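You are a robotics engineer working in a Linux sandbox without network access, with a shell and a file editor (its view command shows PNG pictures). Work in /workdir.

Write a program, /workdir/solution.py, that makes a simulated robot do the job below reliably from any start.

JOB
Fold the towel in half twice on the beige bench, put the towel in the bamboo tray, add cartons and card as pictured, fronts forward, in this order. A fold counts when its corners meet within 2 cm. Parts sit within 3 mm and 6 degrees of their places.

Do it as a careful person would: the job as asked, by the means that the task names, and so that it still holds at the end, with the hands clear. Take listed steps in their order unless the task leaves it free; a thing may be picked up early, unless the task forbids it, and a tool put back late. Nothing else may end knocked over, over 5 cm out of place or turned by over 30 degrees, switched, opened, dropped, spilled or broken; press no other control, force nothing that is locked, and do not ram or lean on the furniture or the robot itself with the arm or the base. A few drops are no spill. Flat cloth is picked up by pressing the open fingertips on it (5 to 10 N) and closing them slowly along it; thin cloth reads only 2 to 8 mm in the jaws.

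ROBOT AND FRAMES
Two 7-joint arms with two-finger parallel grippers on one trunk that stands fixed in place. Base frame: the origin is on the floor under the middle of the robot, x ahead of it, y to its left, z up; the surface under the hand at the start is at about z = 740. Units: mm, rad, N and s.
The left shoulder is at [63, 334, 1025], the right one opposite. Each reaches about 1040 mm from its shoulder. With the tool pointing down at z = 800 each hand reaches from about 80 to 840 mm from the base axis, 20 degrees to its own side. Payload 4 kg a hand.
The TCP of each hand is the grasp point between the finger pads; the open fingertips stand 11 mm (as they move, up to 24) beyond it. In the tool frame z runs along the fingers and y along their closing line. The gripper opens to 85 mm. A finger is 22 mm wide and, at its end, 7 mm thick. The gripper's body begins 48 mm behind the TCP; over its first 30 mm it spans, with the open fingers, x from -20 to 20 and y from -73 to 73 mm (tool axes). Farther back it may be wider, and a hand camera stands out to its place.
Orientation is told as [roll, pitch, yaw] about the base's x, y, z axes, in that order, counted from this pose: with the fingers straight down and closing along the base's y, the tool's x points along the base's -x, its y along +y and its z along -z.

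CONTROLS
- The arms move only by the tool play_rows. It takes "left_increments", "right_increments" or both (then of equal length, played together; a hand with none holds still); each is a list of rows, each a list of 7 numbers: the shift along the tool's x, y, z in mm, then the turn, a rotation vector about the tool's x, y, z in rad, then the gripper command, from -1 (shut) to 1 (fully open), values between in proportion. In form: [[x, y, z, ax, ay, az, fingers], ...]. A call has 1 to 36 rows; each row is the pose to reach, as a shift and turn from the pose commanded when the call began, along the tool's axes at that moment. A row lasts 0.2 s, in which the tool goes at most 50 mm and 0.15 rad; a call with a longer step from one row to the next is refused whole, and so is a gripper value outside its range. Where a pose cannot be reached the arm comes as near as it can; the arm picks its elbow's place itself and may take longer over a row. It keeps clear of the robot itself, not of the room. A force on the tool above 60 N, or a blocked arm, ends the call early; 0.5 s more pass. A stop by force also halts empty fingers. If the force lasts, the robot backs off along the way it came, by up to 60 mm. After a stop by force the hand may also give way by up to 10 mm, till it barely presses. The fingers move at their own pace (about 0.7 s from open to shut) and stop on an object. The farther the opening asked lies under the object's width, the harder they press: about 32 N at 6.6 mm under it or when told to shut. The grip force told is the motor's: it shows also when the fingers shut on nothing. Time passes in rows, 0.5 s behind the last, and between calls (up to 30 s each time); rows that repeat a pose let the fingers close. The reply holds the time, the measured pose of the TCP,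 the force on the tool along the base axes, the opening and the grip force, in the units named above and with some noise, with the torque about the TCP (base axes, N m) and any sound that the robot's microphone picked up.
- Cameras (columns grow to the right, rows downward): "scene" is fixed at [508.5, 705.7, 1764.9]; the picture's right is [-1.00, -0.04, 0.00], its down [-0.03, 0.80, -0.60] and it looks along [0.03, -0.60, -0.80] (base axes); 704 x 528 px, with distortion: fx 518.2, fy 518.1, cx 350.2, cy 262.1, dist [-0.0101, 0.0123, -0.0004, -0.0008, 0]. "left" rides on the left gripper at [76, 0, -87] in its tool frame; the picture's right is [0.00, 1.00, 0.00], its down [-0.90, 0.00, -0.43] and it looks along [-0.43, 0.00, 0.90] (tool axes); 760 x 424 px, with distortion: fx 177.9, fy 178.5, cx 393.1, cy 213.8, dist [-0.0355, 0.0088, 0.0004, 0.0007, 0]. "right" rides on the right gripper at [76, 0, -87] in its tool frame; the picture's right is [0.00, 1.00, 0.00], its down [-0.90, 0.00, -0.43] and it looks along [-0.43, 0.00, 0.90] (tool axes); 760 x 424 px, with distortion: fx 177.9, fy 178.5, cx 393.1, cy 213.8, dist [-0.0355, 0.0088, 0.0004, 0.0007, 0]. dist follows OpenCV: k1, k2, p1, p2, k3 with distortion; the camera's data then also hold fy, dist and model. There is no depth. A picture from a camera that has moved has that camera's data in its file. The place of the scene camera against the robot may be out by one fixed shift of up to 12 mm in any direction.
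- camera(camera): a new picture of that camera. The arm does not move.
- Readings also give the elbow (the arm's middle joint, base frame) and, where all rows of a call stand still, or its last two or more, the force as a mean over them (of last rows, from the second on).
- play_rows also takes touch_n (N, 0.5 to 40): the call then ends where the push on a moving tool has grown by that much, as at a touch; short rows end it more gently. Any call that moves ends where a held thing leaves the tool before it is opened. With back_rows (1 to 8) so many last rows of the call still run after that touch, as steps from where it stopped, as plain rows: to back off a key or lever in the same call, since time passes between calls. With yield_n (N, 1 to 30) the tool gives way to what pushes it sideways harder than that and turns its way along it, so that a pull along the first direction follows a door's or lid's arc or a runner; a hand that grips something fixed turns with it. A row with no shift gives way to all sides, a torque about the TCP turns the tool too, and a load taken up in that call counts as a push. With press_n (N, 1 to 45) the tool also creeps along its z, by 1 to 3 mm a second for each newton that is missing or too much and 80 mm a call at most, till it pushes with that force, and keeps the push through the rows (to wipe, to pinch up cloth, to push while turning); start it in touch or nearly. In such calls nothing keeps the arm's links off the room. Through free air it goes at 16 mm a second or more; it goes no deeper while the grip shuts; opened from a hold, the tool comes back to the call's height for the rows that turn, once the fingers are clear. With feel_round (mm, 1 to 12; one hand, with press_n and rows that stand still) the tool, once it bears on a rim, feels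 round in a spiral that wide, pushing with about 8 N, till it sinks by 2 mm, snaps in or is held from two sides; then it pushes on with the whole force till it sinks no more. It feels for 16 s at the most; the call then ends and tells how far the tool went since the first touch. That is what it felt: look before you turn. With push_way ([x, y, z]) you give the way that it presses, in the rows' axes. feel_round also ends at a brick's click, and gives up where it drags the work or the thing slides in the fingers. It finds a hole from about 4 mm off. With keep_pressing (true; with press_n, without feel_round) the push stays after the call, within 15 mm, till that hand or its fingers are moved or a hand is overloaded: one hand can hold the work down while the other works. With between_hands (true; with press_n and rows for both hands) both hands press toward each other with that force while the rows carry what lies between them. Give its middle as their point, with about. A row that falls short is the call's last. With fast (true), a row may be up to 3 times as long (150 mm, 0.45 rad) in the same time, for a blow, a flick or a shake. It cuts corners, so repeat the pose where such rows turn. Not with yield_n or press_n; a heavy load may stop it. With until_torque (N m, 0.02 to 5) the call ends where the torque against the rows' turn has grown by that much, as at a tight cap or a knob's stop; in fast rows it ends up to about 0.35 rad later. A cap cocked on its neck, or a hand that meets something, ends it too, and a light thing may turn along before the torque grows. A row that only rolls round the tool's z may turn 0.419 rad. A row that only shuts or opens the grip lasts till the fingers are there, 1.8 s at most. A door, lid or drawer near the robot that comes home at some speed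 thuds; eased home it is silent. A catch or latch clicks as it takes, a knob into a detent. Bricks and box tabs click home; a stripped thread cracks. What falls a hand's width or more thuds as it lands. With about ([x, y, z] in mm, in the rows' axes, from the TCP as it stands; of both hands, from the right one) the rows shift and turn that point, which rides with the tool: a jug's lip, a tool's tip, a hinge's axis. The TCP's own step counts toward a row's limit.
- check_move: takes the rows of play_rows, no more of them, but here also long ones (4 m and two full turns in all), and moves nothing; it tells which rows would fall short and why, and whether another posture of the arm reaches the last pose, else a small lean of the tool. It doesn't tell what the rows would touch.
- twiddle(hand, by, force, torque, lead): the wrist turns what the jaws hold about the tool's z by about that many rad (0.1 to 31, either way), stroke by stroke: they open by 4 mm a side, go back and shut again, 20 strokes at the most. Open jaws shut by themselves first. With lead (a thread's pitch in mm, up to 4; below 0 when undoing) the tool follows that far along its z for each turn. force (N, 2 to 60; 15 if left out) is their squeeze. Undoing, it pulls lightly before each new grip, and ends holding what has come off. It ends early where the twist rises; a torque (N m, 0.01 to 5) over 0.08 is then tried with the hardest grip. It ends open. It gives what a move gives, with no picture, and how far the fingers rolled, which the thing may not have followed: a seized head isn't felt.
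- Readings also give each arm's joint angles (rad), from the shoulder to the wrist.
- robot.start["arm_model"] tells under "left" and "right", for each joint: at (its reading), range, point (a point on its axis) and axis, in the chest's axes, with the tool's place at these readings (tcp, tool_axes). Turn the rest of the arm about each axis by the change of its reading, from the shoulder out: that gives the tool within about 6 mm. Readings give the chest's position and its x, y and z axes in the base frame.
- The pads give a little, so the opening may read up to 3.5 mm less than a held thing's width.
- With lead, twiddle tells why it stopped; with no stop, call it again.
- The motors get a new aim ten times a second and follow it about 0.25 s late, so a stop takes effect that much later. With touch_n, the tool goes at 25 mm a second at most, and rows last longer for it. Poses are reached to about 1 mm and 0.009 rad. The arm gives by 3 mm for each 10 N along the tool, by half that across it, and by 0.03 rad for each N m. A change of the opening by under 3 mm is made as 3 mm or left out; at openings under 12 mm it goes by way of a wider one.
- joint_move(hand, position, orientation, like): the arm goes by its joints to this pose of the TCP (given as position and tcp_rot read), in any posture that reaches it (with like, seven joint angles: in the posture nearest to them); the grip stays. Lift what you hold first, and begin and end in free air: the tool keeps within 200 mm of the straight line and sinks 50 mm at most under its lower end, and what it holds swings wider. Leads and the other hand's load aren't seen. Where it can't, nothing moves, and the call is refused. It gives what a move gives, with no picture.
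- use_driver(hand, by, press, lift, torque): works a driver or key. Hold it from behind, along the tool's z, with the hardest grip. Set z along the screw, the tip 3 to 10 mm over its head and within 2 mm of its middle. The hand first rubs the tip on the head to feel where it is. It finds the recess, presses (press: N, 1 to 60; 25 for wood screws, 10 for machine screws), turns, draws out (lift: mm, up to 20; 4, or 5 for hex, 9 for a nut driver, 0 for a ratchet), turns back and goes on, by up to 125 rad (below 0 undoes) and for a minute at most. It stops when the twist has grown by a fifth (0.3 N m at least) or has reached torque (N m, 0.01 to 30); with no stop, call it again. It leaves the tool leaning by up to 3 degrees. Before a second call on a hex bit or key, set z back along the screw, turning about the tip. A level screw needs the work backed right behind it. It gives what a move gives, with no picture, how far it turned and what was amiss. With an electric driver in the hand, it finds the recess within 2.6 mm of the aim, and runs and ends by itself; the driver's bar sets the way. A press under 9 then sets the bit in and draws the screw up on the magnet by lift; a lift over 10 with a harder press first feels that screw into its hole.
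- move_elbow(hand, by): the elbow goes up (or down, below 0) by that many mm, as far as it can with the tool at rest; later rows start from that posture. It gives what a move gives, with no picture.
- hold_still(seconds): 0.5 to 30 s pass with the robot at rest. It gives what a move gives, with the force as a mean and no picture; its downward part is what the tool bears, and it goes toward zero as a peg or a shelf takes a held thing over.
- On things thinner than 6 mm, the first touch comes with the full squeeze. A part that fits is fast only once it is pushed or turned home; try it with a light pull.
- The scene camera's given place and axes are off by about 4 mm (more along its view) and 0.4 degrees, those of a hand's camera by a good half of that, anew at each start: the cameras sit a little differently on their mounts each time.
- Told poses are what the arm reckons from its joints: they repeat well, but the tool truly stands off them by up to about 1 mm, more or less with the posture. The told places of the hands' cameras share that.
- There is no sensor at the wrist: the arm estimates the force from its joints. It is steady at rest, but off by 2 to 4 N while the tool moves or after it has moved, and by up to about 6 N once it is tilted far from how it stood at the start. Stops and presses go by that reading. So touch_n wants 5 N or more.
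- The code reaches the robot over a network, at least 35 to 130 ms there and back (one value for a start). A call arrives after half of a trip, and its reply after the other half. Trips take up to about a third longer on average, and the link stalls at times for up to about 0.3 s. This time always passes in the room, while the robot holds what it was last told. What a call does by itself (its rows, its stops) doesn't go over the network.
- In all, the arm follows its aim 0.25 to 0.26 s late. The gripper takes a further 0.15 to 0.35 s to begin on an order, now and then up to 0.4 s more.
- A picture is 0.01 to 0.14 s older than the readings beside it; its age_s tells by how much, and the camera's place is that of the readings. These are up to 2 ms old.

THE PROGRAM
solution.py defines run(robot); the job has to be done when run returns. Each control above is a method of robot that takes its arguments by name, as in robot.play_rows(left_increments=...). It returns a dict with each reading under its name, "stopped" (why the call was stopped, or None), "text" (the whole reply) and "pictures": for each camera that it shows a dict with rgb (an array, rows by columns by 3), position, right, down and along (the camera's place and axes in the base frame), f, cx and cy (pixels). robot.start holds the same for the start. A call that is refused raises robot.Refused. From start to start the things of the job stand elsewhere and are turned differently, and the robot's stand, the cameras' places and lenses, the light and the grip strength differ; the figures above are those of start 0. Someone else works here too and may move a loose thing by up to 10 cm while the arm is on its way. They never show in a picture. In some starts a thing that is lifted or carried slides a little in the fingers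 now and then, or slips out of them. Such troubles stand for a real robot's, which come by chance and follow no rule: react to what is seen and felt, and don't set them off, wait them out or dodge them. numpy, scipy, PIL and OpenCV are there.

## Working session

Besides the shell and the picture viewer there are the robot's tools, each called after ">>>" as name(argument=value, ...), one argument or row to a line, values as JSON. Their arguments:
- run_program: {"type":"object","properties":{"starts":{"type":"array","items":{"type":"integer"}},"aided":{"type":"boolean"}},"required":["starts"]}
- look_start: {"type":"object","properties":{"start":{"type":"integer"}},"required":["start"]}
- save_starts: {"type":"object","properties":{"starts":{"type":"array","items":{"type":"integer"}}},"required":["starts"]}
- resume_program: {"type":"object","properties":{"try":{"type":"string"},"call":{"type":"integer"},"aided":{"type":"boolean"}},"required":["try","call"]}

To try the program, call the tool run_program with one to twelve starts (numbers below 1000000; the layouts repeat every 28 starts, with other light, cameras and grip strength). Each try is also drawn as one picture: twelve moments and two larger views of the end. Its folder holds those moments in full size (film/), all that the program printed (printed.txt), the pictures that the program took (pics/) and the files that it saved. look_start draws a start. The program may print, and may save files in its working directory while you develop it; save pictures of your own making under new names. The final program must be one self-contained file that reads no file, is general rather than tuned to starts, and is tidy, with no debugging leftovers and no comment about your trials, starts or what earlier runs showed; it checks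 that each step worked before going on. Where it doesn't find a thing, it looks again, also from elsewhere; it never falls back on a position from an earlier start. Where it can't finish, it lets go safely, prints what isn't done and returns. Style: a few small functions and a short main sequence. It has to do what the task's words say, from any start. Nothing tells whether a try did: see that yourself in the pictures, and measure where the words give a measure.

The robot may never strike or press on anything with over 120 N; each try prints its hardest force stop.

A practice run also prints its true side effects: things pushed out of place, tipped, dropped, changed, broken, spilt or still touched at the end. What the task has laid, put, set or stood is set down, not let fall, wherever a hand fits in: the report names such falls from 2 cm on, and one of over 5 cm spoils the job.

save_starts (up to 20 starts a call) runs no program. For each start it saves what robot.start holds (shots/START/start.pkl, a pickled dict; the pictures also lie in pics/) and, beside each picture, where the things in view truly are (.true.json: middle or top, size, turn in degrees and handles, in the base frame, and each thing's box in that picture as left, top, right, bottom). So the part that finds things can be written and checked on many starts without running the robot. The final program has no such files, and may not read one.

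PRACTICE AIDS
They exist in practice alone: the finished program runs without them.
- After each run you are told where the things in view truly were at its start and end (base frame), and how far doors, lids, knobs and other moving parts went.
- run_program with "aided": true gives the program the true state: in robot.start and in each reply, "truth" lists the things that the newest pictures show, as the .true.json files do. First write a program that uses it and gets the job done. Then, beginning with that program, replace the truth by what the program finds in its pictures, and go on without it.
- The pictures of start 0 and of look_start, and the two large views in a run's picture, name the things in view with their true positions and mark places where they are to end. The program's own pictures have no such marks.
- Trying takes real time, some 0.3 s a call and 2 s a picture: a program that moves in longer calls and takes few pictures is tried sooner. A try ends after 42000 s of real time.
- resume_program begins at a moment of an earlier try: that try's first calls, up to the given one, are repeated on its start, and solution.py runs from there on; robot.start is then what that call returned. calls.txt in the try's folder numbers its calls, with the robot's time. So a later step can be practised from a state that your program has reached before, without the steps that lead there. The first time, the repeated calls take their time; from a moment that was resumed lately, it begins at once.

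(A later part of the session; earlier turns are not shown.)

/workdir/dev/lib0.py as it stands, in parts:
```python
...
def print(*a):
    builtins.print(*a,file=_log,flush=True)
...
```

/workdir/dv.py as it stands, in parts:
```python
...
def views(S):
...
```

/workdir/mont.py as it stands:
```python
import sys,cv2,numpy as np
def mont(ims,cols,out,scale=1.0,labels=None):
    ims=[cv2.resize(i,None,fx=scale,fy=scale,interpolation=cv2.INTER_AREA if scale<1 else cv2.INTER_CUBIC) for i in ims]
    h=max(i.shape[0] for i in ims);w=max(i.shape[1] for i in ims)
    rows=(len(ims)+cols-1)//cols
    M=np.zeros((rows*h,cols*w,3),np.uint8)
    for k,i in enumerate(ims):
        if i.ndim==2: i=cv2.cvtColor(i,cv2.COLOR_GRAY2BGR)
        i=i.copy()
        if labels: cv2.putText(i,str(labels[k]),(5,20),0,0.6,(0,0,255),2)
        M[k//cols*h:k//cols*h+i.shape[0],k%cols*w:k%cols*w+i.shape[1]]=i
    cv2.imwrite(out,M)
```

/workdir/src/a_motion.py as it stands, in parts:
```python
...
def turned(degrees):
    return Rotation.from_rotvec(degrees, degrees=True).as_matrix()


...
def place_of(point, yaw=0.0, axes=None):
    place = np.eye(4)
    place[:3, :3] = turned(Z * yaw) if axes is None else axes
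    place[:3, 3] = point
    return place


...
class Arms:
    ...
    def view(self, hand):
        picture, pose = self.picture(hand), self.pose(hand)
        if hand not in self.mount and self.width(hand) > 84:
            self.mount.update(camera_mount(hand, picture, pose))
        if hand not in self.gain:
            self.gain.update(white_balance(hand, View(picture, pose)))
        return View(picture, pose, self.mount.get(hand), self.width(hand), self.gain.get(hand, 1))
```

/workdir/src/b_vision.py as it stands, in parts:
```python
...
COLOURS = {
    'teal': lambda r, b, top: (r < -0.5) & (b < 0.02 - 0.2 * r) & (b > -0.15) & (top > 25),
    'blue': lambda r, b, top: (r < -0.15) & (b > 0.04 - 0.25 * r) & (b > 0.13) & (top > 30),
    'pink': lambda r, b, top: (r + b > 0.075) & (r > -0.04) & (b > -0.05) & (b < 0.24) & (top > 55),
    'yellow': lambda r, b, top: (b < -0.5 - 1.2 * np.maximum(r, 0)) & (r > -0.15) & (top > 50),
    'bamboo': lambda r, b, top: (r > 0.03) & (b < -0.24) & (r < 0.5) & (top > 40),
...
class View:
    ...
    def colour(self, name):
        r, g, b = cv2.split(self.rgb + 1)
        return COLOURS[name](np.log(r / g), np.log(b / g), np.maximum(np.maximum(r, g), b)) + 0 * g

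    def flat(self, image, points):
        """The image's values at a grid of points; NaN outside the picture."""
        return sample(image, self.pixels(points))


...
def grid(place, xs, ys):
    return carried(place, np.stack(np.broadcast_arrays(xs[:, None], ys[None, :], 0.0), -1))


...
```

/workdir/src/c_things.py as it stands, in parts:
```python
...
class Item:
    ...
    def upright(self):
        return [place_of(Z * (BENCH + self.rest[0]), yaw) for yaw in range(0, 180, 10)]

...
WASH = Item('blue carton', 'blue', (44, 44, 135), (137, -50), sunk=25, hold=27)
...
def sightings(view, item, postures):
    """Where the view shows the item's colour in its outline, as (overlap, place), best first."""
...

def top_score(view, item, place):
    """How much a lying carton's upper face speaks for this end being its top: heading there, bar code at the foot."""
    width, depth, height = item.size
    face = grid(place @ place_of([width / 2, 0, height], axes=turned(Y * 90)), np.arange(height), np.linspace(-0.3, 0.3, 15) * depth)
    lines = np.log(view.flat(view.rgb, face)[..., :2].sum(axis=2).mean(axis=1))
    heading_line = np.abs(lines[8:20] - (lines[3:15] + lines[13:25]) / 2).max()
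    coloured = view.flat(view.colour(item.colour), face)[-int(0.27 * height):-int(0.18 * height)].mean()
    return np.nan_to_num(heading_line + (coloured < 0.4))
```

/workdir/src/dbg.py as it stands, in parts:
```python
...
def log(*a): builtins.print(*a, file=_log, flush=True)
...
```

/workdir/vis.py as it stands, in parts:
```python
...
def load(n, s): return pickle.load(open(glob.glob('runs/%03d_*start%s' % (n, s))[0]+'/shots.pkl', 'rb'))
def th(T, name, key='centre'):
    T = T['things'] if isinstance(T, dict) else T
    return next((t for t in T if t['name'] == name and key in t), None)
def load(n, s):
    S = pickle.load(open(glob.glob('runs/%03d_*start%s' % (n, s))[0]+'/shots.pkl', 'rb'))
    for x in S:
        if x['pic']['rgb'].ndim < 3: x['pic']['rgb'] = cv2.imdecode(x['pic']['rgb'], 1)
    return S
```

```bash
cd /workdir && cat src/d_towel.py && cat src/dbg.py
```

```text
# ---------------------------------------------------------------- finding the towel
# The towel's origin is its middle on the bench, x the way that runs most nearly ahead.

Cloth = namedtuple('Cloth', 'place size whole view')
FLAT = [('teal', block((-158.5, 158.5), (-157, 157), (0, 5)), True)]
FAR_LEFT_EDGES = [('teal', np.array([[-100, 0, 10], [-8, 0, 10], [0, -8, 10], [0, -90, 10]]), False)]
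TOWEL_LOOKOUTS = [(520, 200), (450, 420), (650, 300), (650, 50), (450, 0), (520, 200)]
# By the number of folds: the height of its outline, from how high it is looked at, and the outline's size.
LAYERED = [(5, 260, (320, 320)), (8, 170, (165, 327)), (15, 150, (166, 166))]


def largest(mask):
    """The mask's largest patch, filled in."""
    contours = cv2.findContours(mask.astype(np.uint8), cv2.RETR_EXTERNAL, cv2.CHAIN_APPROX_NONE)[0]
    return cv2.drawContours(np.zeros(mask.shape, np.uint8), sorted(contours, key=cv2.contourArea)[-1:], -1, 1, cv2.FILLED)


def grown(mask, pixels):
    return cv2.dilate(mask, cv2.getStructuringElement(cv2.MORPH_ELLIPSE, (2 * pixels + 1,) * 2))


def towel_in(view, height):
    """The tightest rectangle round the towel in the view, or None."""
    points = grid(place_of(Z * (BENCH + height)), np.arange(150, 1100, 1.5), np.arange(-550, 750, 1.5))
    rgb = view.flat(view.without().rgb, points)
    near = largest(grown((view.flat(view.colour('teal'), points) > 0.5).astype(np.uint8), 9))
    red, _, blue = cv2.split(rgb / np.nanmedian(rgb[grown(near, 6) > near], axis=0))
    mask = largest((blue - red > 0.19) & (near > 0))
    if mask.sum() < 2000:
        return None
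    middle, _, angle = cv2.minAreaRect(points[mask > 0][:, :2].astype(np.float32))
    place = place_of(at(middle, BENCH), nearest_turn(angle, 0, 90))
    size = np.ptp(carried(np.linalg.inv(place), points[mask > 0]), axis=0)[:2] + 1
    return Cloth(place, size, not np.isnan(red[grown(mask, 3) > 0]).any(), view)


def find_towel(arms, point, folds):
    """The towel, seen whole from right above by the left hand."""
    height, above, _ = LAYERED[folds]
    for elsewhere in TOWEL_LOOKOUTS:
        pose = touching('left', place_of(at(point, BENCH)), (0, 0.55 * above, above), 90, (-22, 0), 85)
        arms.travel('left', within_reach('left', pose, 715))
        cloth = towel_in(arms.view('left'), height)
        if cloth is not None and cloth.whole:
            return cloth
        point, above = elsewhere if cloth is None else cloth.place[:2, 3], min(above + 30, 300)
    raise Trouble('the towel was not found')


def far_left_corner(view, guess):
    corner, share = fit([view.without()], FAR_LEFT_EDGES, guess, (15, 15, 0.1, 0, 0, 3), (24, 12, 6, 4, 3))
    return corner if share > 0.5 else guess


def lies_in(view, tray):
    """Whether the view shows the towel in its compartment and none of it on the rim."""
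    across = np.arange(-110.0, 111)
    teal = view.flat(view.colour('teal'), grid(tray @ place_of(Z * 27), across, across)) > 0.5
    rim = np.maximum(np.abs(across[:, None]), np.abs(across)) > 102
    return teal[~rim].mean() > 0.4 and teal[rim].mean() < 0.02


# ---------------------------------------------------------------- folding the towel and laying it in the tray

PARKED = {'left': pose_of([400, 540, 1020], 90, 85), 'right': pose_of([340, -540, 1020], -90, 85)}


def touching(hand, place, point, yaw, lean, opening, edge=0.0):
    """The pose with the fingertips, or their `edge` along tool x, at a point of the place; all in that place's axes."""
    axes = turned(Y * lean[1]) @ turned(X * lean[0]) @ turned(Z * yaw) @ FINGERS_DOWN
    return tool_pose(hand, place @ place_of(point - axes @ [edge, 0, 23.5 - opening ** 2 / 580], axes=axes), opening)


def pressing(arms, hands, force, rows=[(0, None)] * 5):
    """Presses the fingertips down while the hands go through rows of (shift, opening)."""
    down = np.mean([-axes_of(arms.pose(hand))[2] for hand in hands], axis=0)
    arms.both({hand: [changed(arms.pose(hand), shift, opening=opening) for shift, opening in rows] for hand in hands},
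              press_n=force, push_way=down.tolist(), step=10)


def press_on(arms, poses, force):
    arms.both({hand: [pose] for hand, pose in poses.items()})
    for _ in range(3):
        pressing(arms, poses, force)
        if all(arms.reading[hand + '_ft_force'][2] > 0.7 * force for hand in poses):
            return


def sweep(start, end, still):
    """Rows from one opening to another, in which the finger that `still` points to stays where it is."""
    openings = np.linspace(start, end, int(abs(end - start) / (4.5 if np.any(still) else 8)) + 1)
    return [(still * (start - before) / 2, opening) for before, opening in zip(openings, [*openings[1:], end])]


def spread(arms, hands, opening, still=0 * Y):
    """Lets pinched cloth go, smoothing it with the opening fingertips, and lifts the hands off."""
    pressing(arms, hands, 4)
    pressing(arms, hands, 4, sweep(17, opening, still))
    arms.both({hand: [changed(arms.pose(hand), z=CLEAR)] for hand in hands}, step=30)


def pinch(arms, poses, force, thickness, still=0 * Y):
    """Presses the open fingertips on the cloth and closes them along it; tells whether they lift at least that thickness."""
    press_on(arms, poses, force)
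    wide = max(pose[6] for pose in poses.values())
    rows = sweep(wide, 14, still)[:-1]
    pressing(arms, poses, force, rows + [(still * (wide - 14) / 2, 0), (still * (wide - thickness - 3) / 2, 0)])
    for _ in range(3):
        if max(map(arms.width, poses)) > 26:
            pressing(arms, poses, force / 2)
    held = {hand: arms.pose(hand) for hand in poses}
    lost = arms.play({hand: [changed(pose, by=Z * 22)] for hand, pose in held.items()}, step=11)
    if not lost and min(map(arms.width, poses)) >= thickness:
        return True
    arms.both({hand: [changed(pose, by=Z * 4)] for hand, pose in held.items()}, step=11)
    spread(arms, poses, wide + 8, still)
    return False


def slide_towel(arms, towel, goal):
    """Draws the flat towel to the goal under the left hand's fingertips."""
    way = at(goal, BENCH) - towel[:3, 3]
    yaw = nearest_turn(np.degrees(np.arctan2(way[1], way[0])), 30, 180)
    start = pose_of(towel[:3, 3] + way * 120 / np.linalg.norm(way) + Z * 27, yaw, 60)
    arms.travel('left', changed(start, by=Z * 60))
    press_on(arms, {'left': start}, 6)
    pressing(arms, ['left'], 6, [(way, None)])
    arms.move('left', changed(arms.pose('left'), z=CLEAR))


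def on_middle_line(place, *steps):
    """Both hands' paths near their own side edges of the towel, leaning outward."""
    def pose(hand, ahead, height, opening, forward=0.0, twist=0.0):
        spot = place @ place_of([ahead, 132 * SIDE[hand], height], twist)
        return touching(hand, spot, np.zeros(3), 90 * SIDE[hand], (-22 * SIDE[hand], -forward), opening, -11)

    return {hand: [pose(hand, *step) for step in steps] for hand in SIDE}


def stretch_to_lift(towel):
    return max(stretch(hand, path) for hand, path in on_middle_line(towel, (0, 9, 32), (0, 184, 0)).items())


def strip_place(tray):
    """Where the towel is to lie after its first fold: beside the tray, in reach of both hands."""
    x = np.clip(tray[0, 3] - 60, 415, 560)
    return place_of([x, max(tray[1, 3] + 170, 16, 554 - np.sqrt(705 ** 2 - (x - 33) ** 2)) + 157, BENCH])


def fold_once(arms, cloth, tray):
    """Lifts the towel by its middle line with both hands and lays it down doubled; tells whether it did.

    The twisted pinch leaves the upper layer 8 mm to the left, which the second fold takes back."""
    towel = fit([cloth.view.without()], FLAT, cloth.place, (10, 10, 0.1, 0, 0, 3))[0]
    if stretch_to_lift(towel) > 720:
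        goals = [place_of(tray[:3, 3] + [x, y, 0], yaw_of(towel)) for x in (40, 20, 0) for y in (350, 330, 310)]
        slide_towel(arms, towel, min(goals, key=lambda goal: max(stretch_to_lift(goal), 706))[:3, 3])
        return False
    arms.both(on_middle_line(towel, (0, 150, 85)))
    seen, share = fit([arms.view(hand).without() for hand in SIDE], FLAT, towel, (10, 10, 0.1, 0, 0, 3))
    if share < 0.45 or np.linalg.norm(seen[:3, 3] - towel[:3, 3]) > 12:
        return False
    if not pinch(arms, {hand: on_middle_line(seen, (1 + 2 * SIDE[hand], 9, 32, 0, -22))[hand][0] for hand in SIDE}, 7, 1):
        return False
    strip = strip_place(tray)
    lift, swing = on_middle_line(seen, (0, 184, 0)), on_middle_line(strip, (260, 174, 0, 28))
    arms.both({hand: lift[hand] + swing[hand] for hand in SIDE}, step=35)
    arms.both(on_middle_line(strip, (210, 151, 0, 28), (160, 141, 0, 28), (125, 127, 0, 22), (90, 105, 0, 17), (-40, 16, 0, 10)), step=17)
    arms.both(on_middle_line(strip, (-40, 17, 30, 10), (-44, 38, 30)), step=14)
    arms.both({hand: [changed(arms.pose(hand), z=CLEAR)] for hand in SIDE})
    return True


def fold_again(arms, cloth, _):
    """With the left hand, turns the strip's right end over onto its left end; tells whether it did."""
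    def on_strip(along, height, lean, opening=0):
        return touching('left', corner, np.array([-83, along, height]), 180, (lean, 0), opening)

    def arc(turns):
        return [on_strip(first + (end - first) * (1 - np.cos(turn)) / 2, 8 + 20 * turn / np.pi + 124 * np.sin(turn),
                         8 - 33 * min(1, turn / 2.2)) for turn in turns * np.pi / 30]

    start, first, end = 9 - cloth.size[1], 26 - cloth.size[1], -42
    corner = place_of(far_left_corner(cloth.view, cloth.place @ place_of(at(cloth.size / 2, 0)))[:3, 3], yaw_of(cloth.place))
    arms.travel('left', on_strip(start, 110, 8, 40))
    if not pinch(arms, {'left': on_strip(start, 15, 8, 40)}, 18, 2, corner[:3, 1]):
        return False
    arms.move('left', *arc(np.arange(3, 16)), step=15)
    corner = far_left_corner(arms.view('left'), corner)
    arms.move('left', *arc(np.arange(16, 31)), step=15)
    arms.move('left', *[on_strip(end + along, height, -25, 30) for along, height in ((8, 36), (8, 36), (55, 53), (55, 148))], step=15)
    return True


def fold_towel(arms, tray):
    """Folds the towel twice on the bench; returns it as last seen."""
    point, folds = tray[:2, 3] + [70, 370], 0
    for _ in range(9):
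        cloth = find_towel(arms, point, folds)
        if folds and np.abs(cloth.size - LAYERED[folds][2]).max() > 15:
            raise Trouble('the corners of fold %d do not meet' % folds)
        if folds == 2:
            return cloth
        point = cloth.place[:2, 3]
        if (fold_once, fold_again)[folds](arms, cloth, tray):
            point, folds = point + [0, 65] if folds else strip_place(tray)[:2, 3] + [38, 0], folds + 1
        arms.travel('right', PARKED['right'])
    raise Trouble('the towel was not pinched up')


def trail_in(arms, cloth, tray):
    """With the right hand, takes the folded towel near its last crease and trails it into the tray."""
    def near_crease(place, along, height, opening=0):
        return touching('right', place, np.array([0, along + 47 - cloth.size[1] / 2, height]), -180, (0, -lean), opening)

    for lean in range(0, 30, 3):
        if stretch('right', [near_crease(cloth.place, 0, height) for height in (20, 100)]) < 722:
            break
    arms.move('left', pose_of([cloth.place[0, 3] - 35, max(cloth.place[1, 3] + 160, 420), 960], 90, 85, (-40, 0)))
    arms.travel('right', near_crease(cloth.place, 0, 100, 62))
    if pinch(arms, {'right': near_crease(cloth.place, 0, 28, 62)}, 18, 13, cloth.place[:3, 1]):
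        arms.move('right', near_crease(cloth.place, 23, 45), near_crease(tray, 205, 72), step=15)
        seen = tray_in(arms.view('right').without(), tray)
        tray = tray if seen is None else seen
        arms.move('right', *[near_crease(tray, *step) for step in ((125, 72), (85, 30), (16, 21))], step=15)
        spread(arms, ['right'], 70, tray[:3, 1])


def stow_towel(arms, cloth, tray):
    """Puts the folded towel in the tray; returns the tray's place."""
    for _ in range(4):
        trail_in(arms, cloth, tray)
        tray, view = find_tray(arms, tray)
        if lies_in(view, tray):
            arms.move('left', PARKED['left'])
            return tray
        arms.travel('right', PARKED['right'])
        cloth = find_towel(arms, cloth.place[:2, 3], 2)
    raise Trouble('the towel does not lie in the tray')


# ---- development overlay
import traceback, os, pickle, time, builtins
np.set_printoptions(precision=1, suppress=True, linewidth=220)
_log = open('log.txt', 'w'); _shots = []
def log(*a): builtins.print(*a, file=_log, flush=True)
def variant(n):
    for k in range(n):
        try:
            os.close(os.open('/tmp/variant_%d' % k, os.O_CREAT | os.O_EXCL)); return k
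        except FileExistsError: pass
    return 0
def thing(T, name, key='centre'):
    T = T['truth'] if isinstance(T, dict) and 'truth' in T else T
    T = T.get('things', []) if isinstance(T, dict) else (T or [])
    return next((t for t in T if t['name'] == name and key in t), None)
_play, _TAG, TRUTH = Arms.play, [''], {}
def note_truth(r):
    T = r.get('truth'); T = T.get('things', []) if isinstance(T, dict) else (T or [])
    for t in T: TRUTH[t['name'] + ('' if 'centre' in t else ' top')] = t
def _dplay(self, paths, step=45.0, **o):
    r = _play(self, paths, step, **o); L = self.reading; note_truth(L)
    extra = [l[:200] for l in L['text'].split('\n') if not l.startswith(('left_', 'right_', 'chest', 'clock')) and 'joints allow' not in l]
    log('  [%.0f]' % L['clock'], ' | '.join('%s %s e=%s F=%s w=%s ff=%s q7=%.1f q3=%.1f' % (h[0], np.round(self.pose(h)[:6]).astype(int).tolist(), np.round((self.pose(h) - paths[h][-1])[:6], 1).tolist(), L[h + '_ft_force'], L[h + '_gripper_width'], L[h + '_finger_force'], L[h + '_joint angles'][6], L[h + '_joint angles'][2]) for h in paths).replace(', ', ','), list(o), r or '', 'NOTE %s' % extra if extra else '')
    return r
def _dpicture(self, camera, tag=None):
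    import sys
    r = self.robot.camera(camera=camera); note_truth(r); pic = r['pictures'][camera]
    tag = tag or sys._getframe(1).f_code.co_name + ':' + sys._getframe(2).f_code.co_name
    log('  pic', len(_shots), camera, tag)
    _shots.append(dict(tag=tag, cam=camera, pic=pic, truth=r.get('truth'), pose={h: self.pose(h) for h in SIDE}, width={h: self.width(h) for h in SIDE}))
    return pic
Arms.play, Arms.picture = _dplay, _dpicture
def save():
    out = []
    for s in _shots:
        s = dict(s); s['pic'] = dict(s['pic']); s['pic']['rgb'] = cv2.imencode('.png', s['pic']['rgb'])[1]; out.append(s)
    pickle.dump(out, open('shots.pkl', 'wb'))
def note(*a): log('#', *a)
def traced(*names):
    def fmt(v):
        if isinstance(v, np.ndarray) and v.shape == (4, 4): return '<%.1f,%.1f,%.1f|%.1f>' % (*v[:3, 3], yaw_of(v))
        if isinstance(v, Item): return v.colour
        if isinstance(v, Cloth): return fmt(v.place) + str(np.round(v.size).tolist()).replace(', ', ',')
        if isinstance(v, (tuple, list)): return '(' + ','.join(fmt(k) for k in v[:6]) + ')'
        if isinstance(v, (View, Arms)): return ''
        if isinstance(v, (float, np.floating)): return '%.2f' % v
        if isinstance(v, np.ndarray): return str(np.round(v, 2).tolist()).replace(', ', ',')[:200]
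        return str(v)[:200]
    for n in names:
        def wrap(f, n=n):
            def g(*a, **k):
                try: r = f(*a, **k)
                except Trouble as t: log('!', n, str(t)[:150]); raise
                log('>', n, *[fmt(x) for x in a if isinstance(x, (Item, str))], '=', fmt(r)); return r
            return g
        if n in globals(): globals()[n] = wrap(globals()[n])
P = dict(m=2, dx=2, back=50, lean=0)
def corners_now(tag, ref=None):
    T = TRUTH.get('towel')
    if not T or 'own_corners' not in T: log('GAP', tag, 'unknown'); return None
    O = np.array(T['own_corners'], float)
    if tag == 'fold1':
        log('GAP1 top-bottom right', (O[2] - O[1]).astype(int).tolist(), 'left', (O[3] - O[0]).astype(int).tolist(), 'at', O[0].astype(int).tolist(), 'top', T['top_z'])
    else:
        log('GAP', tag, '%.0f' % max(np.linalg.norm(p[:2] - q[:2]) for p in O for q in O), 'rel', (O - [*O[0, :2], 740]).astype(int).tolist(), 'top', T['top_z'])
    return O

NAMES = {'blue': 'large wash carton', 'pink': 'small cream carton', 'yellow': 'price card'}
def true_rel(item):
    t, T = TRUTH.get(NAMES[item.colour]), TRUTH.get('bamboo tray')
    if not t or not T: return 'unknown'
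    tray = place_of(np.array(T['centre'], float), T['yaw'] + 90) @ place_of([-21, 0, -15])
    return '%s yaw %s tilt %s' % (np.round(carried(np.linalg.inv(tray), t['centre']) - item.seat[:3, 3] - Z * item.size[2] / 2).astype(int).tolist(), t['yaw'], t.get('tilt'))
def after(name, f):
    g = globals()[name]
    def h(*a, **k):
        r = g(*a, **k); f(r, *a, **k); return r
    globals()[name] = h
def standard():
    traced('survey', 'stand_up', 'put_back', 'pinch', 'find_towel', 'far_left_corner', 'lies_in', 'slide_towel', 'find_tray', 'examine', 'pick', 'aim', 'insert', 'is_seated', 'way_round', 'carry', 'add_item', 'fold_towel', 'stow_towel', 'find_item')
    after('find_towel', lambda r, a, p, folds: folds and corners_now('fold%d' % folds))
    after('lies_in', lambda r, *a: corners_now('tray'))
    after('aim', lambda r, a, item, *k: log('AIM', item.colour, true_rel(item)))
    after('is_seated', lambda r, v, item, t: log('SEAT', item.colour, r, true_rel(item)))
    after('survey', lambda r, a, item, p: log('SURV', item.colour, r and (r[0].size.tolist(), np.round(carried(r[1], Z * item.size[2] / 2)).tolist(), round(tilt_of(r[1]))), 'true', *[TRUTH.get(NAMES[item.colour], {}).get(k) for k in ('centre', 'tilt')]))
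    after('examine', lambda r, a, item, p: log('  true', TRUTH.get(NAMES[item.colour], {}).get('centre'), TRUTH.get(NAMES[item.colour], {}).get('yaw')))
def guarded(f, robot):
    log('variant', variant(12))
    try: f(robot)
    except Exception: log('! CRASH', traceback.format_exc()); print('CRASH')
    finally: save()
```

```bash
cd /workdir && cat build.sh dev/full.py dev/drop.py dev/it.py g.sh r.sh logs.sh t_sv.py t_top.py; ls runs | tail -20; ls runs/* | tail -30
```

```text
#!/bin/bash
cat src/[a-f]_*.py src/dbg.py dev/$1.py > solution.py; rm -f /tmp/variant_*; python3 -m pyflakes solution.py 2>/dev/null; python3 -c "import ast;ast.parse(open('solution.py').read())"
standard()
_run = run
def run(robot): guarded(_run, robot)
standard()
def topple(a, item, tray, rng):
    tray, view = find_tray(a, tray)
    place = find_item(a, item, tray, view)[1]; others = neighbours(view, item, tray)
    grasp = pick(a, item, place, choose_grasp(item, [place, tray @ item.seat]))
    way = lift(a, item, grasp, tray @ item.seat, others)
    path = np.vstack([np.linspace(a.pose('right'), way[0], 6), np.linspace(way[0], way[1], 6)])
    k = rng.integers(0, 11); ang = rng.uniform(0, 2 * np.pi); p = path[k].copy()
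    inward = SHOULDER['right'][:2] - p[:2]
    lean = np.array([np.cos(ang), np.sin(ang)]) * 24
    q = p.copy(); q[4:6] += lean
    if stretch('right', [q]) > 725: q[4:6] -= 2 * lean
    a.move('right', *path[:k + 1], step=25); a.play({'right': [q]}, step=25)
    a.play({'right': [changed(a.pose('right'), opening=85)]}); a.play({'right': [changed(a.pose('right'), z=960)]})
    find_tray(a, tray); log('DROP', item.colour, k, true_rel(item))
def job(robot):
    a = Arms(robot); rng = np.random.default_rng(int(robot.start['left_position'][0] * 10))
    try:
        a.move('left', PARKED['left'])
        tray = find_tray(a)[0]
        tray = stow_towel(a, fold_towel(a, tray), tray)
        for item in ITEMS[:2]:
            try: topple(a, item, tray, rng)
            except Trouble: let_go(a, item)
            tray = add_item(a, item, tray)
    except Trouble as t: print('NOT DONE', t)
def run(robot): guarded(job, robot)
standard()
def items(robot):
    a = Arms(robot); note_truth(robot.start)
    try:
        tray, view = find_tray(a)
        for item in ITEMS:
            if not is_seated(view, item, tray): tray = add_item(a, item, tray)
    except Trouble as t: print('NOT DONE', t)
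    clear_hands(a)
def run(robot): guarded(items, robot)
#!/bin/bash
./logs.sh 'GAP|^!|Error|# par|# foot|AIM|SEAT|left the tool|> (pinch|lies_in) = False' $1 | sed -E "s/^  \[([0-9]*)\].*left the tool.*/SLIP@@\1/; s/top-bottom //; s/ at \[[^]]*\]//; s/, /,/g; s/rel \[\[0,0,[0-9]*\],//; s/\]\] top [0-9.]*/]/; s/ top [0-9.]*//; s/# foot ([0-9]*).*/f\1/; s/GAP ?//; s/\.0\b//g; s/ yaw -90//; s/ tilt 0//; s/AIM (.)[a-z]* /\1/; s/SEAT [a-z]* True /OK/; s/(right|left) \[/[/g; s/@@/_/; s/== runs\/[0-9]*_start([0-9]*).*/@\1/" | cut -c1-140 | tr '\n' ' ' | tr '@' '\n'; echo
#!/bin/bash
./logs.sh '^(DROP|SURV|!|# (survey|ends|standing|in hand)|> (stand_up|put_back|add_item)|SEAT)' $1 | sed -E 's/np.float64//g; s/[()]//g; s/\.0\b//g; s/, /,/g; s/^# //; s/standing [a-z]* /st/; s/in hand /h/; s/ +/ /g; s/== runs\/[0-9]*_start([0-9]*).*/@\1/; s/SEAT (.)[a-z]* False.*tilt/S\1/; s/ = (None|<.*)//' | cut -c1-110 | uniq | tr '\n' ';' | tr '@' '\n' | cut -c1-${2:-1100}; echo
#!/bin/bash
# logs of the last run_program call; optional grep pattern
n=${2:-$(ls -d runs/* | tail -1 | sed 's/runs\/\([0-9]*\)_.*/\1/')}
for d in $(grep -H '^variant' runs/${n}_*/log.txt | sort -t' ' -k2n | cut -d: -f1); do echo "== $d"; grep -E "${1:-.}" $d; done
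from dv import *
import re,sys
def surveys(n,s):
    S=load(n,s); views(S); L=open('runs/%03d_start%s/log.txt'%(n,s)).read().split('\n'); pics=[]
    for l in L:
        if l.startswith('  pic'): pics.append(int(l.split()[1]))
        if l.startswith('SURV'): yield [i for i in ITEMS if i.colour==l.split()[1]][0],[S[k] for k in pics[-2:]],l
if __name__=='__main__':
  ims=[]
  for s,k in ((573,1),(577,3),(575,0),(579,0),(576,0),(572,0)):
    it,xs,l=list(surveys(40,s))[k]
    ims.append(np.vstack([x['pic']['rgb'][20:300,280:500,::-1] for x in xs]))
  cv2.imwrite('v/a.png',np.hstack(ims))
from dv import *
from t_sv import surveys
import glob,pickle,os,sys
NM={'blue':'large wash carton','pink':'small cream carton'}
cases=[]
if not os.path.exists('v/faces.pkl'):
  truth_top={(572,'blue'):0,(574,'blue'):1,(575,'blue'):0,(576,'blue'):1,(577,'blue'):1,(578,'blue'):0}
  def face(v,pl,size):
    W,D,H=size
    return v.flat(v.without().rgb,grid(pl@place_of([W/2,0,H],axes=turned(Y*90)),np.arange(0,H+.1,1),np.arange(-D/2,D/2+.1,1)))
  for n in (33,27):
    for d in sorted(glob.glob('runs/%03d_start*'%n)):
      s=d.split('start')[1]; S=load(n,s); views(S)
      for x in S:
        if x['cam']!='right' or x['width']['right']<80: continue
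        for it in (WASH,CREAM):
            t=th(x['truth'],NM[it.colour])
            if not t or t.get('tilt',0)>3: continue
            pl=place_of(np.array(t['centre'])-Z*it.size[2]/2,t['yaw'])
            if pl[2,3]>743: continue
            pl,sh=standing([x['v']],it,pl)
            for k in range(4):
                size=it.size if k%2==0 else it.size[[1,0,2]]; p=pl@place_of([0,0,0],90*k)
                e=x['v'].eye-carried(p,[size[0]/2,0,size[2]/2]); q=(e@p[:3,0])/np.linalg.norm(e)**2
                if q<0.0022 or sh<0.7: continue
                im=face(x['v'],p,size)
                if not np.isnan(im).any(): cases.append((it.colour,'st%d'%k,im))
  for s in range(572,579):
    for it,xs,l in list(surveys(40,s)):
        vs=[x['v'] for x in xs]; t=th(xs[0]['truth'],NM[it.colour])
        if t['tilt']<60 or any(c[1]=='ly%d'%s and c[0]==it.colour for c in cases): continue
        fits=[(*fit(vs,w.shape(),g,(10,10,10,8,8,8),(12,8,5,3,2)),w) for w in (it,it.sideways()) for v in vs for _,g in sightings(v,w,w.fallen())[:1]]
        pl,sh,w=max(fits,key=lambda e:e[1])
        for v in vs:
            im=face(v,pl,w.size); cases.append((it.colour,'ly%d'%s,im[::-1] if it is WASH and truth_top[s,'blue'] else im))
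  pickle.dump(cases,open('v/faces.pkl','wb'))
cases=pickle.load(open('v/faces.pkl','rb'))
def ink_std(im,c):
    L=np.log(im[:,3:-3,:2].sum(2)+5); return np.std(L,axis=1)
def ink_hat(im,c):
    L=np.log(im[:,4:-4,:2].sum(2)+5)*(1 if c=='blue' else -1); L=np.nan_to_num(L).astype('f4')
    return cv2.morphologyEx(L,cv2.MORPH_TOPHAT,np.ones((17,1))).mean(1)
for nm,f in (('std',ink_std),('hat',ink_hat)):
  R={}
  for c,k,im in cases:
    p=f(im,c); sc=(lambda p:p[10:19].mean()-2*p[21:25].mean()) if c=='blue' else (lambda p:p[6:13].mean())
    R.setdefault((c,k),[]).append(sc(p)-sc(p[::-1]))
  print(nm,' '.join('%s%s:%s'%(k[0][0],k[1],np.round(np.sort(v)[[0,len(v)//2]],2).tolist()) for k,v in sorted(R.items())).replace(', ',','))
033_start566
033_start567
033_start568
033_start569
033_start570
033_start571
034_start566
035_start562
036_start568
037_start0
038_start566
039_start568
040_start572
040_start573
040_start574
040_start575
040_start576
040_start577
040_start578
040_start579

runs/040_start577:
calls.txt
film
film.png
log.txt
pics
printed.txt
shots.pkl
solution.py

runs/040_start578:
calls.txt
film
film.png
log.txt
pics
printed.txt
shots.pkl
solution.py

runs/040_start579:
calls.txt
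film
film.png
log.txt
pics
printed.txt
shots.pkl
solution.py
```

```bash
cd /workdir && cat dv.py && cp src/c_things.py dev/c_things_v3.py && cp src/e_items.py dev/e_items_v3.py && cp src/a_motion.py dev/a_motion_v3.py && python3 - <<'E'
import re
p='src/c_things.py'; s=open(p).read()
i=s.index('def top_score')
s=s[:i]+'''def top_score(view, item, place):
    """How much a lying carton's upper face speaks for this end being its top: heading there, bar code at the foot."""
    width, depth, height = item.size
    face = grid(place @ place_of([width / 2, 0, height], axes=turned(Y * 90)), np.arange(height), np.arange(4 - depth / 2, depth / 2 - 3))
    bright = np.nan_to_num(np.log(view.flat(view.rgb, face)[..., :2].sum(axis=2) + 5))
    ink = cv2.morphologyEx(bright, cv2.MORPH_TOPHAT if item is WASH else cv2.MORPH_BLACKHAT, np.ones((17, 1))).mean(axis=1)
    coloured = view.flat(view.colour(item.colour), face)[-int(0.27 * height):-int(0.18 * height), 4:-4].mean()
    return (ink[10:19].mean() - 2 * ink[21:25].mean() if item is WASH else ink[6:13].mean()) + (coloured < 0.4)
'''
open(p,'w').write(s)
p='src/b_vision.py'; s=open(p).read()
s=s.replace("(r < -0.15) & (b > 0.04 - 0.25 * r) & (b > 0.13) & (top > 30)","(r < -0.15) & (b > 0.03 - 0.25 * r) & (top > 30)")
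open(p,'w').write(s)
E
grep -n "'blue'" src/b_vision.py; cat runs/040_start572/log.txt | grep -vE '^  \[' | tail -40 | cut -c1-200
```

```text
import glob as _g
exec(''.join(open(f).read() for f in sorted(_g.glob('src/[a-f]_*.py'))))
from vis import load, th
from mont import mont
np.set_printoptions(precision=2,suppress=True,linewidth=200)
def views(S):
    M={};G={}
    for x in S:
        h=x['cam']
        if h=='scene': x['v']=View(x['pic']); continue
        if h not in M and x['width'][h]>84: M.update(camera_mount(h,x['pic'],x['pose'][h]))
        if h not in G: G.update(white_balance(h,View(x['pic'],x['pose'][h])))
        x['v']=View(x['pic'],x['pose'][h],M.get(h),x['width'][h],G.get(h,1))
    return M
def note(*a): pass
def draw(v,shape,pl,crop=None,sc=3,reach=2.5):
    uv=np.vstack([v.pixels(carried(pl,p[1])) for p in shape])
    x0,y0=np.maximum(uv.min(0)-12,0).astype(int); x1,y1=(uv.max(0)+12).astype(int)
    if crop: x0,y0,x1,y1=crop
    im=cv2.resize(np.nan_to_num(v.rgb[y0:y1,x0:x1,::-1]).astype('u1'),None,fx=sc,fy=sc,interpolation=cv2.INTER_CUBIC).copy()
    for part in shape:
        m,n,aim,st,_=edge_marks(v,part,pl,reach); uv=v.pixels(carried(pl,m))
        for q,w,k in zip(uv,aim,st):
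            cv2.circle(im,tuple(((q-[x0,y0]+.5)*sc).astype(int)),1,(0,0,255),-1)
            if k>0: cv2.circle(im,tuple(((w-[x0,y0]+.5)*sc).astype(int)),1,(0,255,0),-1)
    return im
14:    'blue': lambda r, g, b: b - r,
23:    'blue': lambda r, b, top: (r < -0.15) & (b > 0.03 - 0.25 * r) & (top > 30),
  pic 14 right view:pick
> pick blue = <-1.2,0.0,107.3|180.0>
> way_round = [557.45,-299.14]
  pic 15 right view:lookout
> find_tray = (<420.5,-250.5,740.0|0.1>,)
DROP blue 2 [-72, -165, -50] yaw 91.0 tilt 90
  pic 16 right view:lookout
> find_tray = (<420.5,-250.4,739.9|0.1>,)
  pic 17 right view:lookout
# standing blue 0.51 0.13
> examine blue = None
  true [488.0, -467.0, 762.0] 91.0
  pic 18 right view:lookout
  pic 19 right view:lookout
# survey [np.float64(0.83), np.float64(0.83), np.float64(0.83), np.float64(0.83)]
# ends [[0.41, 0.34], [0.19, 0.27]]
> survey blue = (blue,<486.0,-399.1,757.3|172.1>)
SURV blue ([44.0, 44.0, 135.0], [487.0, -467.0, 757.0], 90) true [488.0, -467.0, 762.0] 90
> find_item blue = (blue,<486.0,-399.1,757.3|172.1>)
  pic 20 right view:pick
> pick blue = <-102.9,0.0,33.6|180.0>
> way_round = [512.61,-388.97]
  pic 21 right view:carry
# in hand 0.8 [ 0.3  0.9 -2.6]
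> carry blue = None
  pic 22 right view:stand_up
# in hand 0.77 [ 0.6  0.5 -0.7]
> stand_up blue = None
  pic 23 right view:lookout
> find_tray = (<420.3,-251.0,739.9|0.1>,)
> is_seated blue = False
SEAT blue False [-22, 261, -6] yaw -160.0 tilt 0
  pic 24 right view:lookout
  pic 25 right view:lookout
  pic 26 right view:lookout
  pic 27 right view:lookout
  pic 28 right view:lookout
  pic 29 right view:lookout
! find_item the blue carton was not found
! add_item the blue carton was not found
```

```bash
cd /workdir && cat > t_bl.py <<'E'
from dv import *
import glob,sys
from multiprocessing import Pool
OLD=lambda r, b, top: (r < -0.15) & (b > 0.04 - 0.25 * r) & (b > 0.13) & (top > 30)
NEW=COLOURS['blue']
MID=lambda r, b, top: (r < -0.12) & (b > -0.02 - 0.3 * r) & (top > 30)
def one(d):
    n=int(d[5:8]); s=d.split('start')[1]; S=load(n,s); views(S); out=[]
    for k,x in enumerate(S):
        if x['cam']!='right' or x['width']['right']<80 or 'lookout' not in x['tag']: continue
        t=th(x['truth'],'large wash carton')
        if not t or t.get('tilt',0)>3 or t['centre'][2]>810: continue
        row=[]
        for f in (OLD,NEW,MID):
            COLOURS['blue']=f
            ss=sightings(x['v'],WASH,WASH.upright())
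            good=[o for o,p in ss if np.linalg.norm(p[:2,3]-t['centre'][:2])<25]
            bad=[o for o,p in ss if np.linalg.norm(p[:2,3]-t['centre'][:2])>=25]
            row+=[max(good,default=0),max(bad,default=0)]
        out.append((n,int(s),k,*row))
    return out
if __name__=='__main__':
    ds=sorted(glob.glob('runs/033_*')+glob.glob('runs/040_*')+glob.glob('runs/027_*'))
    R=np.array(sum(Pool(8).map(one,ds),[]))
    print(len(R))
    for j,nm in enumerate(('old','new','mid')):
        g,b=R[:,3+2*j],R[:,4+2*j]
        print(nm,'good pct',np.percentile(g,[0,2,5,10,50]),'bad',np.sort(b)[-5:])
    print(R[R[:,3:9:2].min(1)<0.6])
E
nproc; time python3 t_bl.py
```

```text
2
190
old good pct [0.   0.   0.   0.   0.83] bad [0.42 0.47 0.53 0.54 0.54]
new good pct [0.   0.   0.   0.   0.89] bad [0.22 0.23 0.23 0.48 0.58]
mid good pct [0.   0.   0.   0.03 0.92] bad [0.66 0.68 0.68 0.74 0.78]
[[ 27.    42.     1.     0.39   0.     0.43   0.     0.48   0.44]
 [ 27.    42.    13.     0.35   0.     0.39   0.     0.45   0.41]
 [ 27.    42.    14.     0.36   0.     0.39   0.     0.44   0.41]
 [ 27.    50.     0.     0.57   0.     0.6    0.     0.62   0.14]
 [ 27.    54.     0.     0.     0.42   0.82   0.02   0.92   0.13]
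 [ 33.   561.     0.     0.     0.53   0.79   0.03   0.93   0.33]
 [ 33.   563.     0.     0.53   0.1    0.79   0.1    0.93   0.32]
 [ 33.   564.     0.     0.45   0.03   0.78   0.03   0.89   0.35]
 [ 33.   567.     1.     0.     0.12   0.42   0.01   0.47   0.07]
 [ 33.   567.    10.     0.     0.06   0.4    0.01   0.46   0.06]
 [ 33.   567.    11.     0.     0.14   0.46   0.02   0.51   0.13]
 [ 33.   570.     1.     0.     0.06   0.     0.08   0.     0.21]
 [ 33.   570.    10.     0.     0.05   0.     0.06   0.03   0.06]
 [ 33.   570.    11.     0.     0.07   0.     0.08   0.06   0.13]
 [ 33.   571.    11.     0.95   0.     0.95   0.     0.54   0.17]
 [ 40.   572.     0.     0.     0.41   0.     0.48   0.85   0.03]
 [ 40.   572.     1.     0.     0.47   0.     0.58   0.91   0.04]
 [ 40.   572.    11.     0.     0.54   0.71   0.03   0.92   0.04]
 [ 40.   572.    12.     0.     0.54   0.65   0.03   0.92   0.03]
 [ 40.   572.    23.     0.     0.03   0.     0.03   0.     0.04]
 [ 40.   572.    24.     0.     0.02   0.     0.03   0.     0.03]
 [ 40.   572.    25.     0.23   0.12   0.54   0.15   0.6    0.18]
 [ 40.   572.    26.     0.     0.03   0.     0.03   0.     0.04]
 [ 40.   572.    27.     0.     0.     0.     0.     0.     0.  ]
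 [ 40.   572.    28.     0.06   0.15   0.07   0.21   0.11   0.22]
 [ 40.   572.    29.     0.     0.02   0.     0.03   0.     0.03]
 [ 40.   573.    22.     0.     0.03   0.     0.04   0.     0.19]
 [ 40.   573.    23.     0.     0.03   0.     0.04   0.     0.09]
 [ 40.   574.     1.     0.56   0.     0.58   0.     0.72   0.4 ]
 [ 40.   574.    10.     0.53   0.     0.57   0.     0.     0.68]
 [ 40.   574.    11.     0.54   0.     0.59   0.     0.     0.66]
 [ 40.   576.    22.     0.     0.     0.     0.01   0.     0.18]
 [ 40.   576.    23.     0.     0.     0.     0.     0.     0.14]
 [ 40.   577.     0.     0.59   0.02   0.76   0.02   0.86   0.39]
 [ 40.   577.    32.     0.     0.     0.     0.     0.     0.35]
 [ 40.   577.    33.     0.     0.02   0.     0.03   0.     0.36]
 [ 40.   577.    37.     0.     0.     0.     0.     0.     0.32]
 [ 40.   577.    38.     0.     0.02   0.     0.02   0.     0.28]
 [ 40.   578.     1.     0.07   0.36   0.76   0.12   0.88   0.13]
 [ 40.   578.    22.     0.     0.11   0.     0.12   0.     0.13]
 [ 40.   578.    23.     0.     0.02   0.     0.03   0.     0.03]
 [ 40.   579.    11.     0.85   0.03   0.89   0.04   0.     0.74]]
real	0m16.885s
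user	0m29.066s
sys	0m3.612s
```

```bash
cd /workdir && cat > t_x.py <<'E'
from dv import *
ims=[]
for s,ks in ((572,(23,25)),(572,(28,0)),(576,(22,24))):
    S=load(40,s); views(S); row=[]
    for k in ks:
        v=S[k]['v']; im=np.nan_to_num(v.rgb[...,::-1]).clip(0,255).astype('u1').copy()
        m=np.nan_to_num(v.colour('blue')).astype('u1')
        cv2.drawContours(im,cv2.findContours(m,cv2.RETR_EXTERNAL,cv2.CHAIN_APPROX_NONE)[0],-1,(0,0,255),1)
        row.append(im[0:330,130:660])
    ims.append(np.hstack(row))
cv2.imwrite('v/a.png',np.vstack(ims))
E
python3 t_x.py
```

```text
(no output)
```

View /workdir/v/a.png

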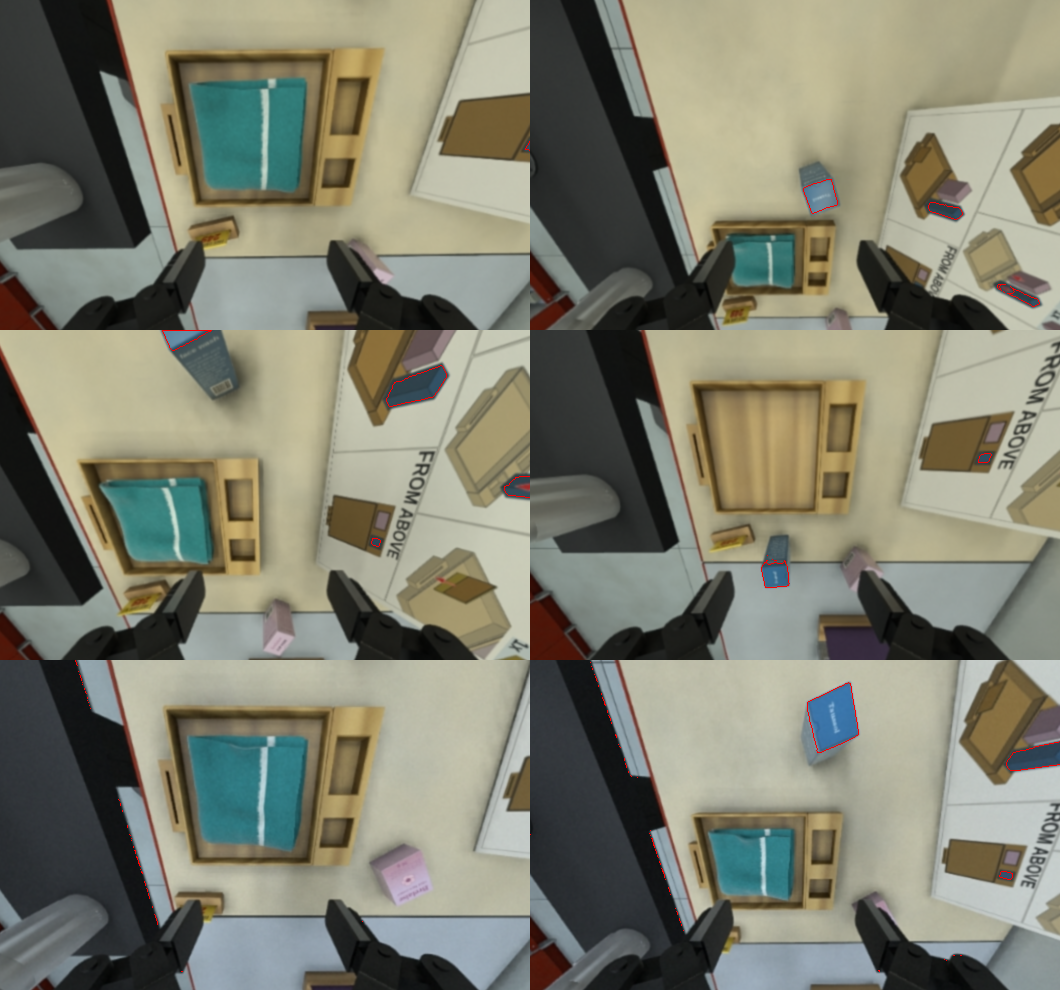

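```bash
cd /workdir && python3 - <<'E'
import pickle,glob,numpy as np
P=[(lambda s:[*s['right_position'],*s['right_tcp_rot'],*s['right_joint angles']])(pickle.load(open(f,'rb'))) for f in sorted(glob.glob('shots/*/start.pkl'))]
np.set_printoptions(precision=2,suppress=True,linewidth=200); P=np.array(P); print(len(P)); print(P.min(0)); print(P.max(0))
E
grep -E '^  \[|stand_up|find_tray|^!' runs/040_start575/log.txt | grep -A14 -m1 'stand_up' | cut -c1-210; grep -B8 -m1 '> stand_up' runs/040_start575/log.txt | cut -c1-210
```

```text
40
[ 256.9  -741.1   982.1    -0.     -0.     -0.     -1.05    0.1    -1.48    1.24   -0.51    1.2    -2.68]
[ 556.5  -211.5  1090.      0.      0.      0.01    0.83    0.69    1.41    1.76    0.65    1.57    2.6 ]
! stand_up the blue carton is not seen in the fingers
  [169] r [765,-309,909,-192,1,0] e=[-1.7,-0.1,-0.4,-0.0,-0.0,0.1] F=[-0.4,-2.7,-0.2] w=40.0 ff=0.0 q7=-0.3 q3=-0.5 []  
  [170] r [758,-278,910,-192,-2,1] e=[-34.9,-3.3,0.5,-0.1,-0.0,-0.1] F=[0.4,-1.8,0.8] w=40.0 ff=0.0 q7=-0.4 q3=-0.5 []  
  [174] r [774,-276,832,-192,-1,1] e=[-18.9,-1.9,-0.3,-0.0,-0.0,-0.0] F=[1.0,-1.8,2.4] w=40.0 ff=0.1 q7=-0.4 q3=-0.4 ['touch_n']  
  [176] r [774,-276,832,-192,-1,1] e=[0.1,-0.3,0.0,0.4,-0.0,-0.0] F=[1.1,-1.6,2.5] w=63.9 ff=0.1 q7=-0.4 q3=-0.4 []  
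  [177] r [762,-277,893,-192,-1,1] e=[-11.3,-0.7,-0.3,0.0,0.0,0.0] F=[0.4,-1.1,0.6] w=63.9 ff=0.1 q7=-0.3 q3=-0.4 []  
  [181] r [644,-261,971,-90,0,0] e=[-0.0,-0.3,0.7,-0.2,-0.2,-0.1] F=[0.6,-1.0,-1.3] w=85.2 ff=0.1 q7=1.1 q3=-0.8 []  
> find_tray = (<623.9,-200.8,739.9|0.1>,)
  [183] r [742,-319,939,-90,0,0] e=[0.1,0.8,-0.9,-0.2,0.1,0.2] F=[-0.6,-0.2,0.7] w=85.2 ff=0.0 q7=1.4 q3=-0.7 []  
  [186] r [742,-317,940,-160,0,0] e=[0.1,-0.1,0.0,0.1,-0.1,-0.0] F=[1.6,-1.0,1.2] w=85.2 ff=0.0 q7=0.2 q3=-0.6 []  
  [191] r [742,-319,940,-20,0,0] e=[-0.0,0.6,0.5,0.0,0.2,-0.1] F=[0.0,-1.1,0.8] w=85.2 ff=0.1 q7=2.6 q3=-0.9 []  
  [194] r [826,-282,826,-12,1,-14] e=[-0.1,-0.1,-0.5,0.2,-0.2,0.2] F=[1.2,0.1,0.5] w=85.2 ff=0.2 q7=2.6 q3=-0.9 []  
  [196] r [826,-283,825,-12,0,-14] e=[-0.1,-0.2,0.1,0.1,0.2,-0.2] F=[-0.2,0.5,2.0] w=64.5 ff=0.0 q7=2.6 q3=-0.8 []  
  [198] r [826,-283,767,-13,0,-14] e=[-0.0,-0.1,-0.7,-0.3,0.1,-0.2] F=[-0.8,-0.4,1.6] w=64.5 ff=0.1 q7=2.5 q3=-0.8 ['touch_n']  
  [201] r [826,-283,767,-13,-1,-14] e=[-0.3,0.1,0.2,-0.0,-0.1,0.1] F=[-1.2,-0.9,1.6] w=43.1 ff=11.3 q7=2.5 q3=-0.8 []  
  pic 26 right view:carry
# in hand 0.89 [ 1.5 -0.7  0.3]
  [209] r [553,13,842,-160,-5,13] e=[0.3,-0.7,-0.5,0.1,-0.3,-0.2] F=[-1.2,-3.1,-0.7] w=43.1 ff=11.2 q7=-0.5 q3=-0.7 []  
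> carry blue = None
  [214] r [532,7,878,-160,26,-72] e=[-0.9,0.3,0.1,-0.4,-0.2,0.3] F=[-0.9,0.1,0.4] w=43.1 ff=11.6 q7=-3.0 q3=-0.3 []  
  pic 27 right view:stand_up
# in hand 0.82 [ 0.6  0.4 -1.2]
  [217] r [535,7,847,-160,26,-72] e=[0.7,-0.3,5.7,0.2,0.0,-0.5] F=[1.7,2.8,2.3] w=43.1 ff=10.7 q7=-2.9 q3=-0.4 ['touch_n'] stopped in row 8 (right hand): the force on the tool changed by as much as was asked; t
> stand_up blue = None
```

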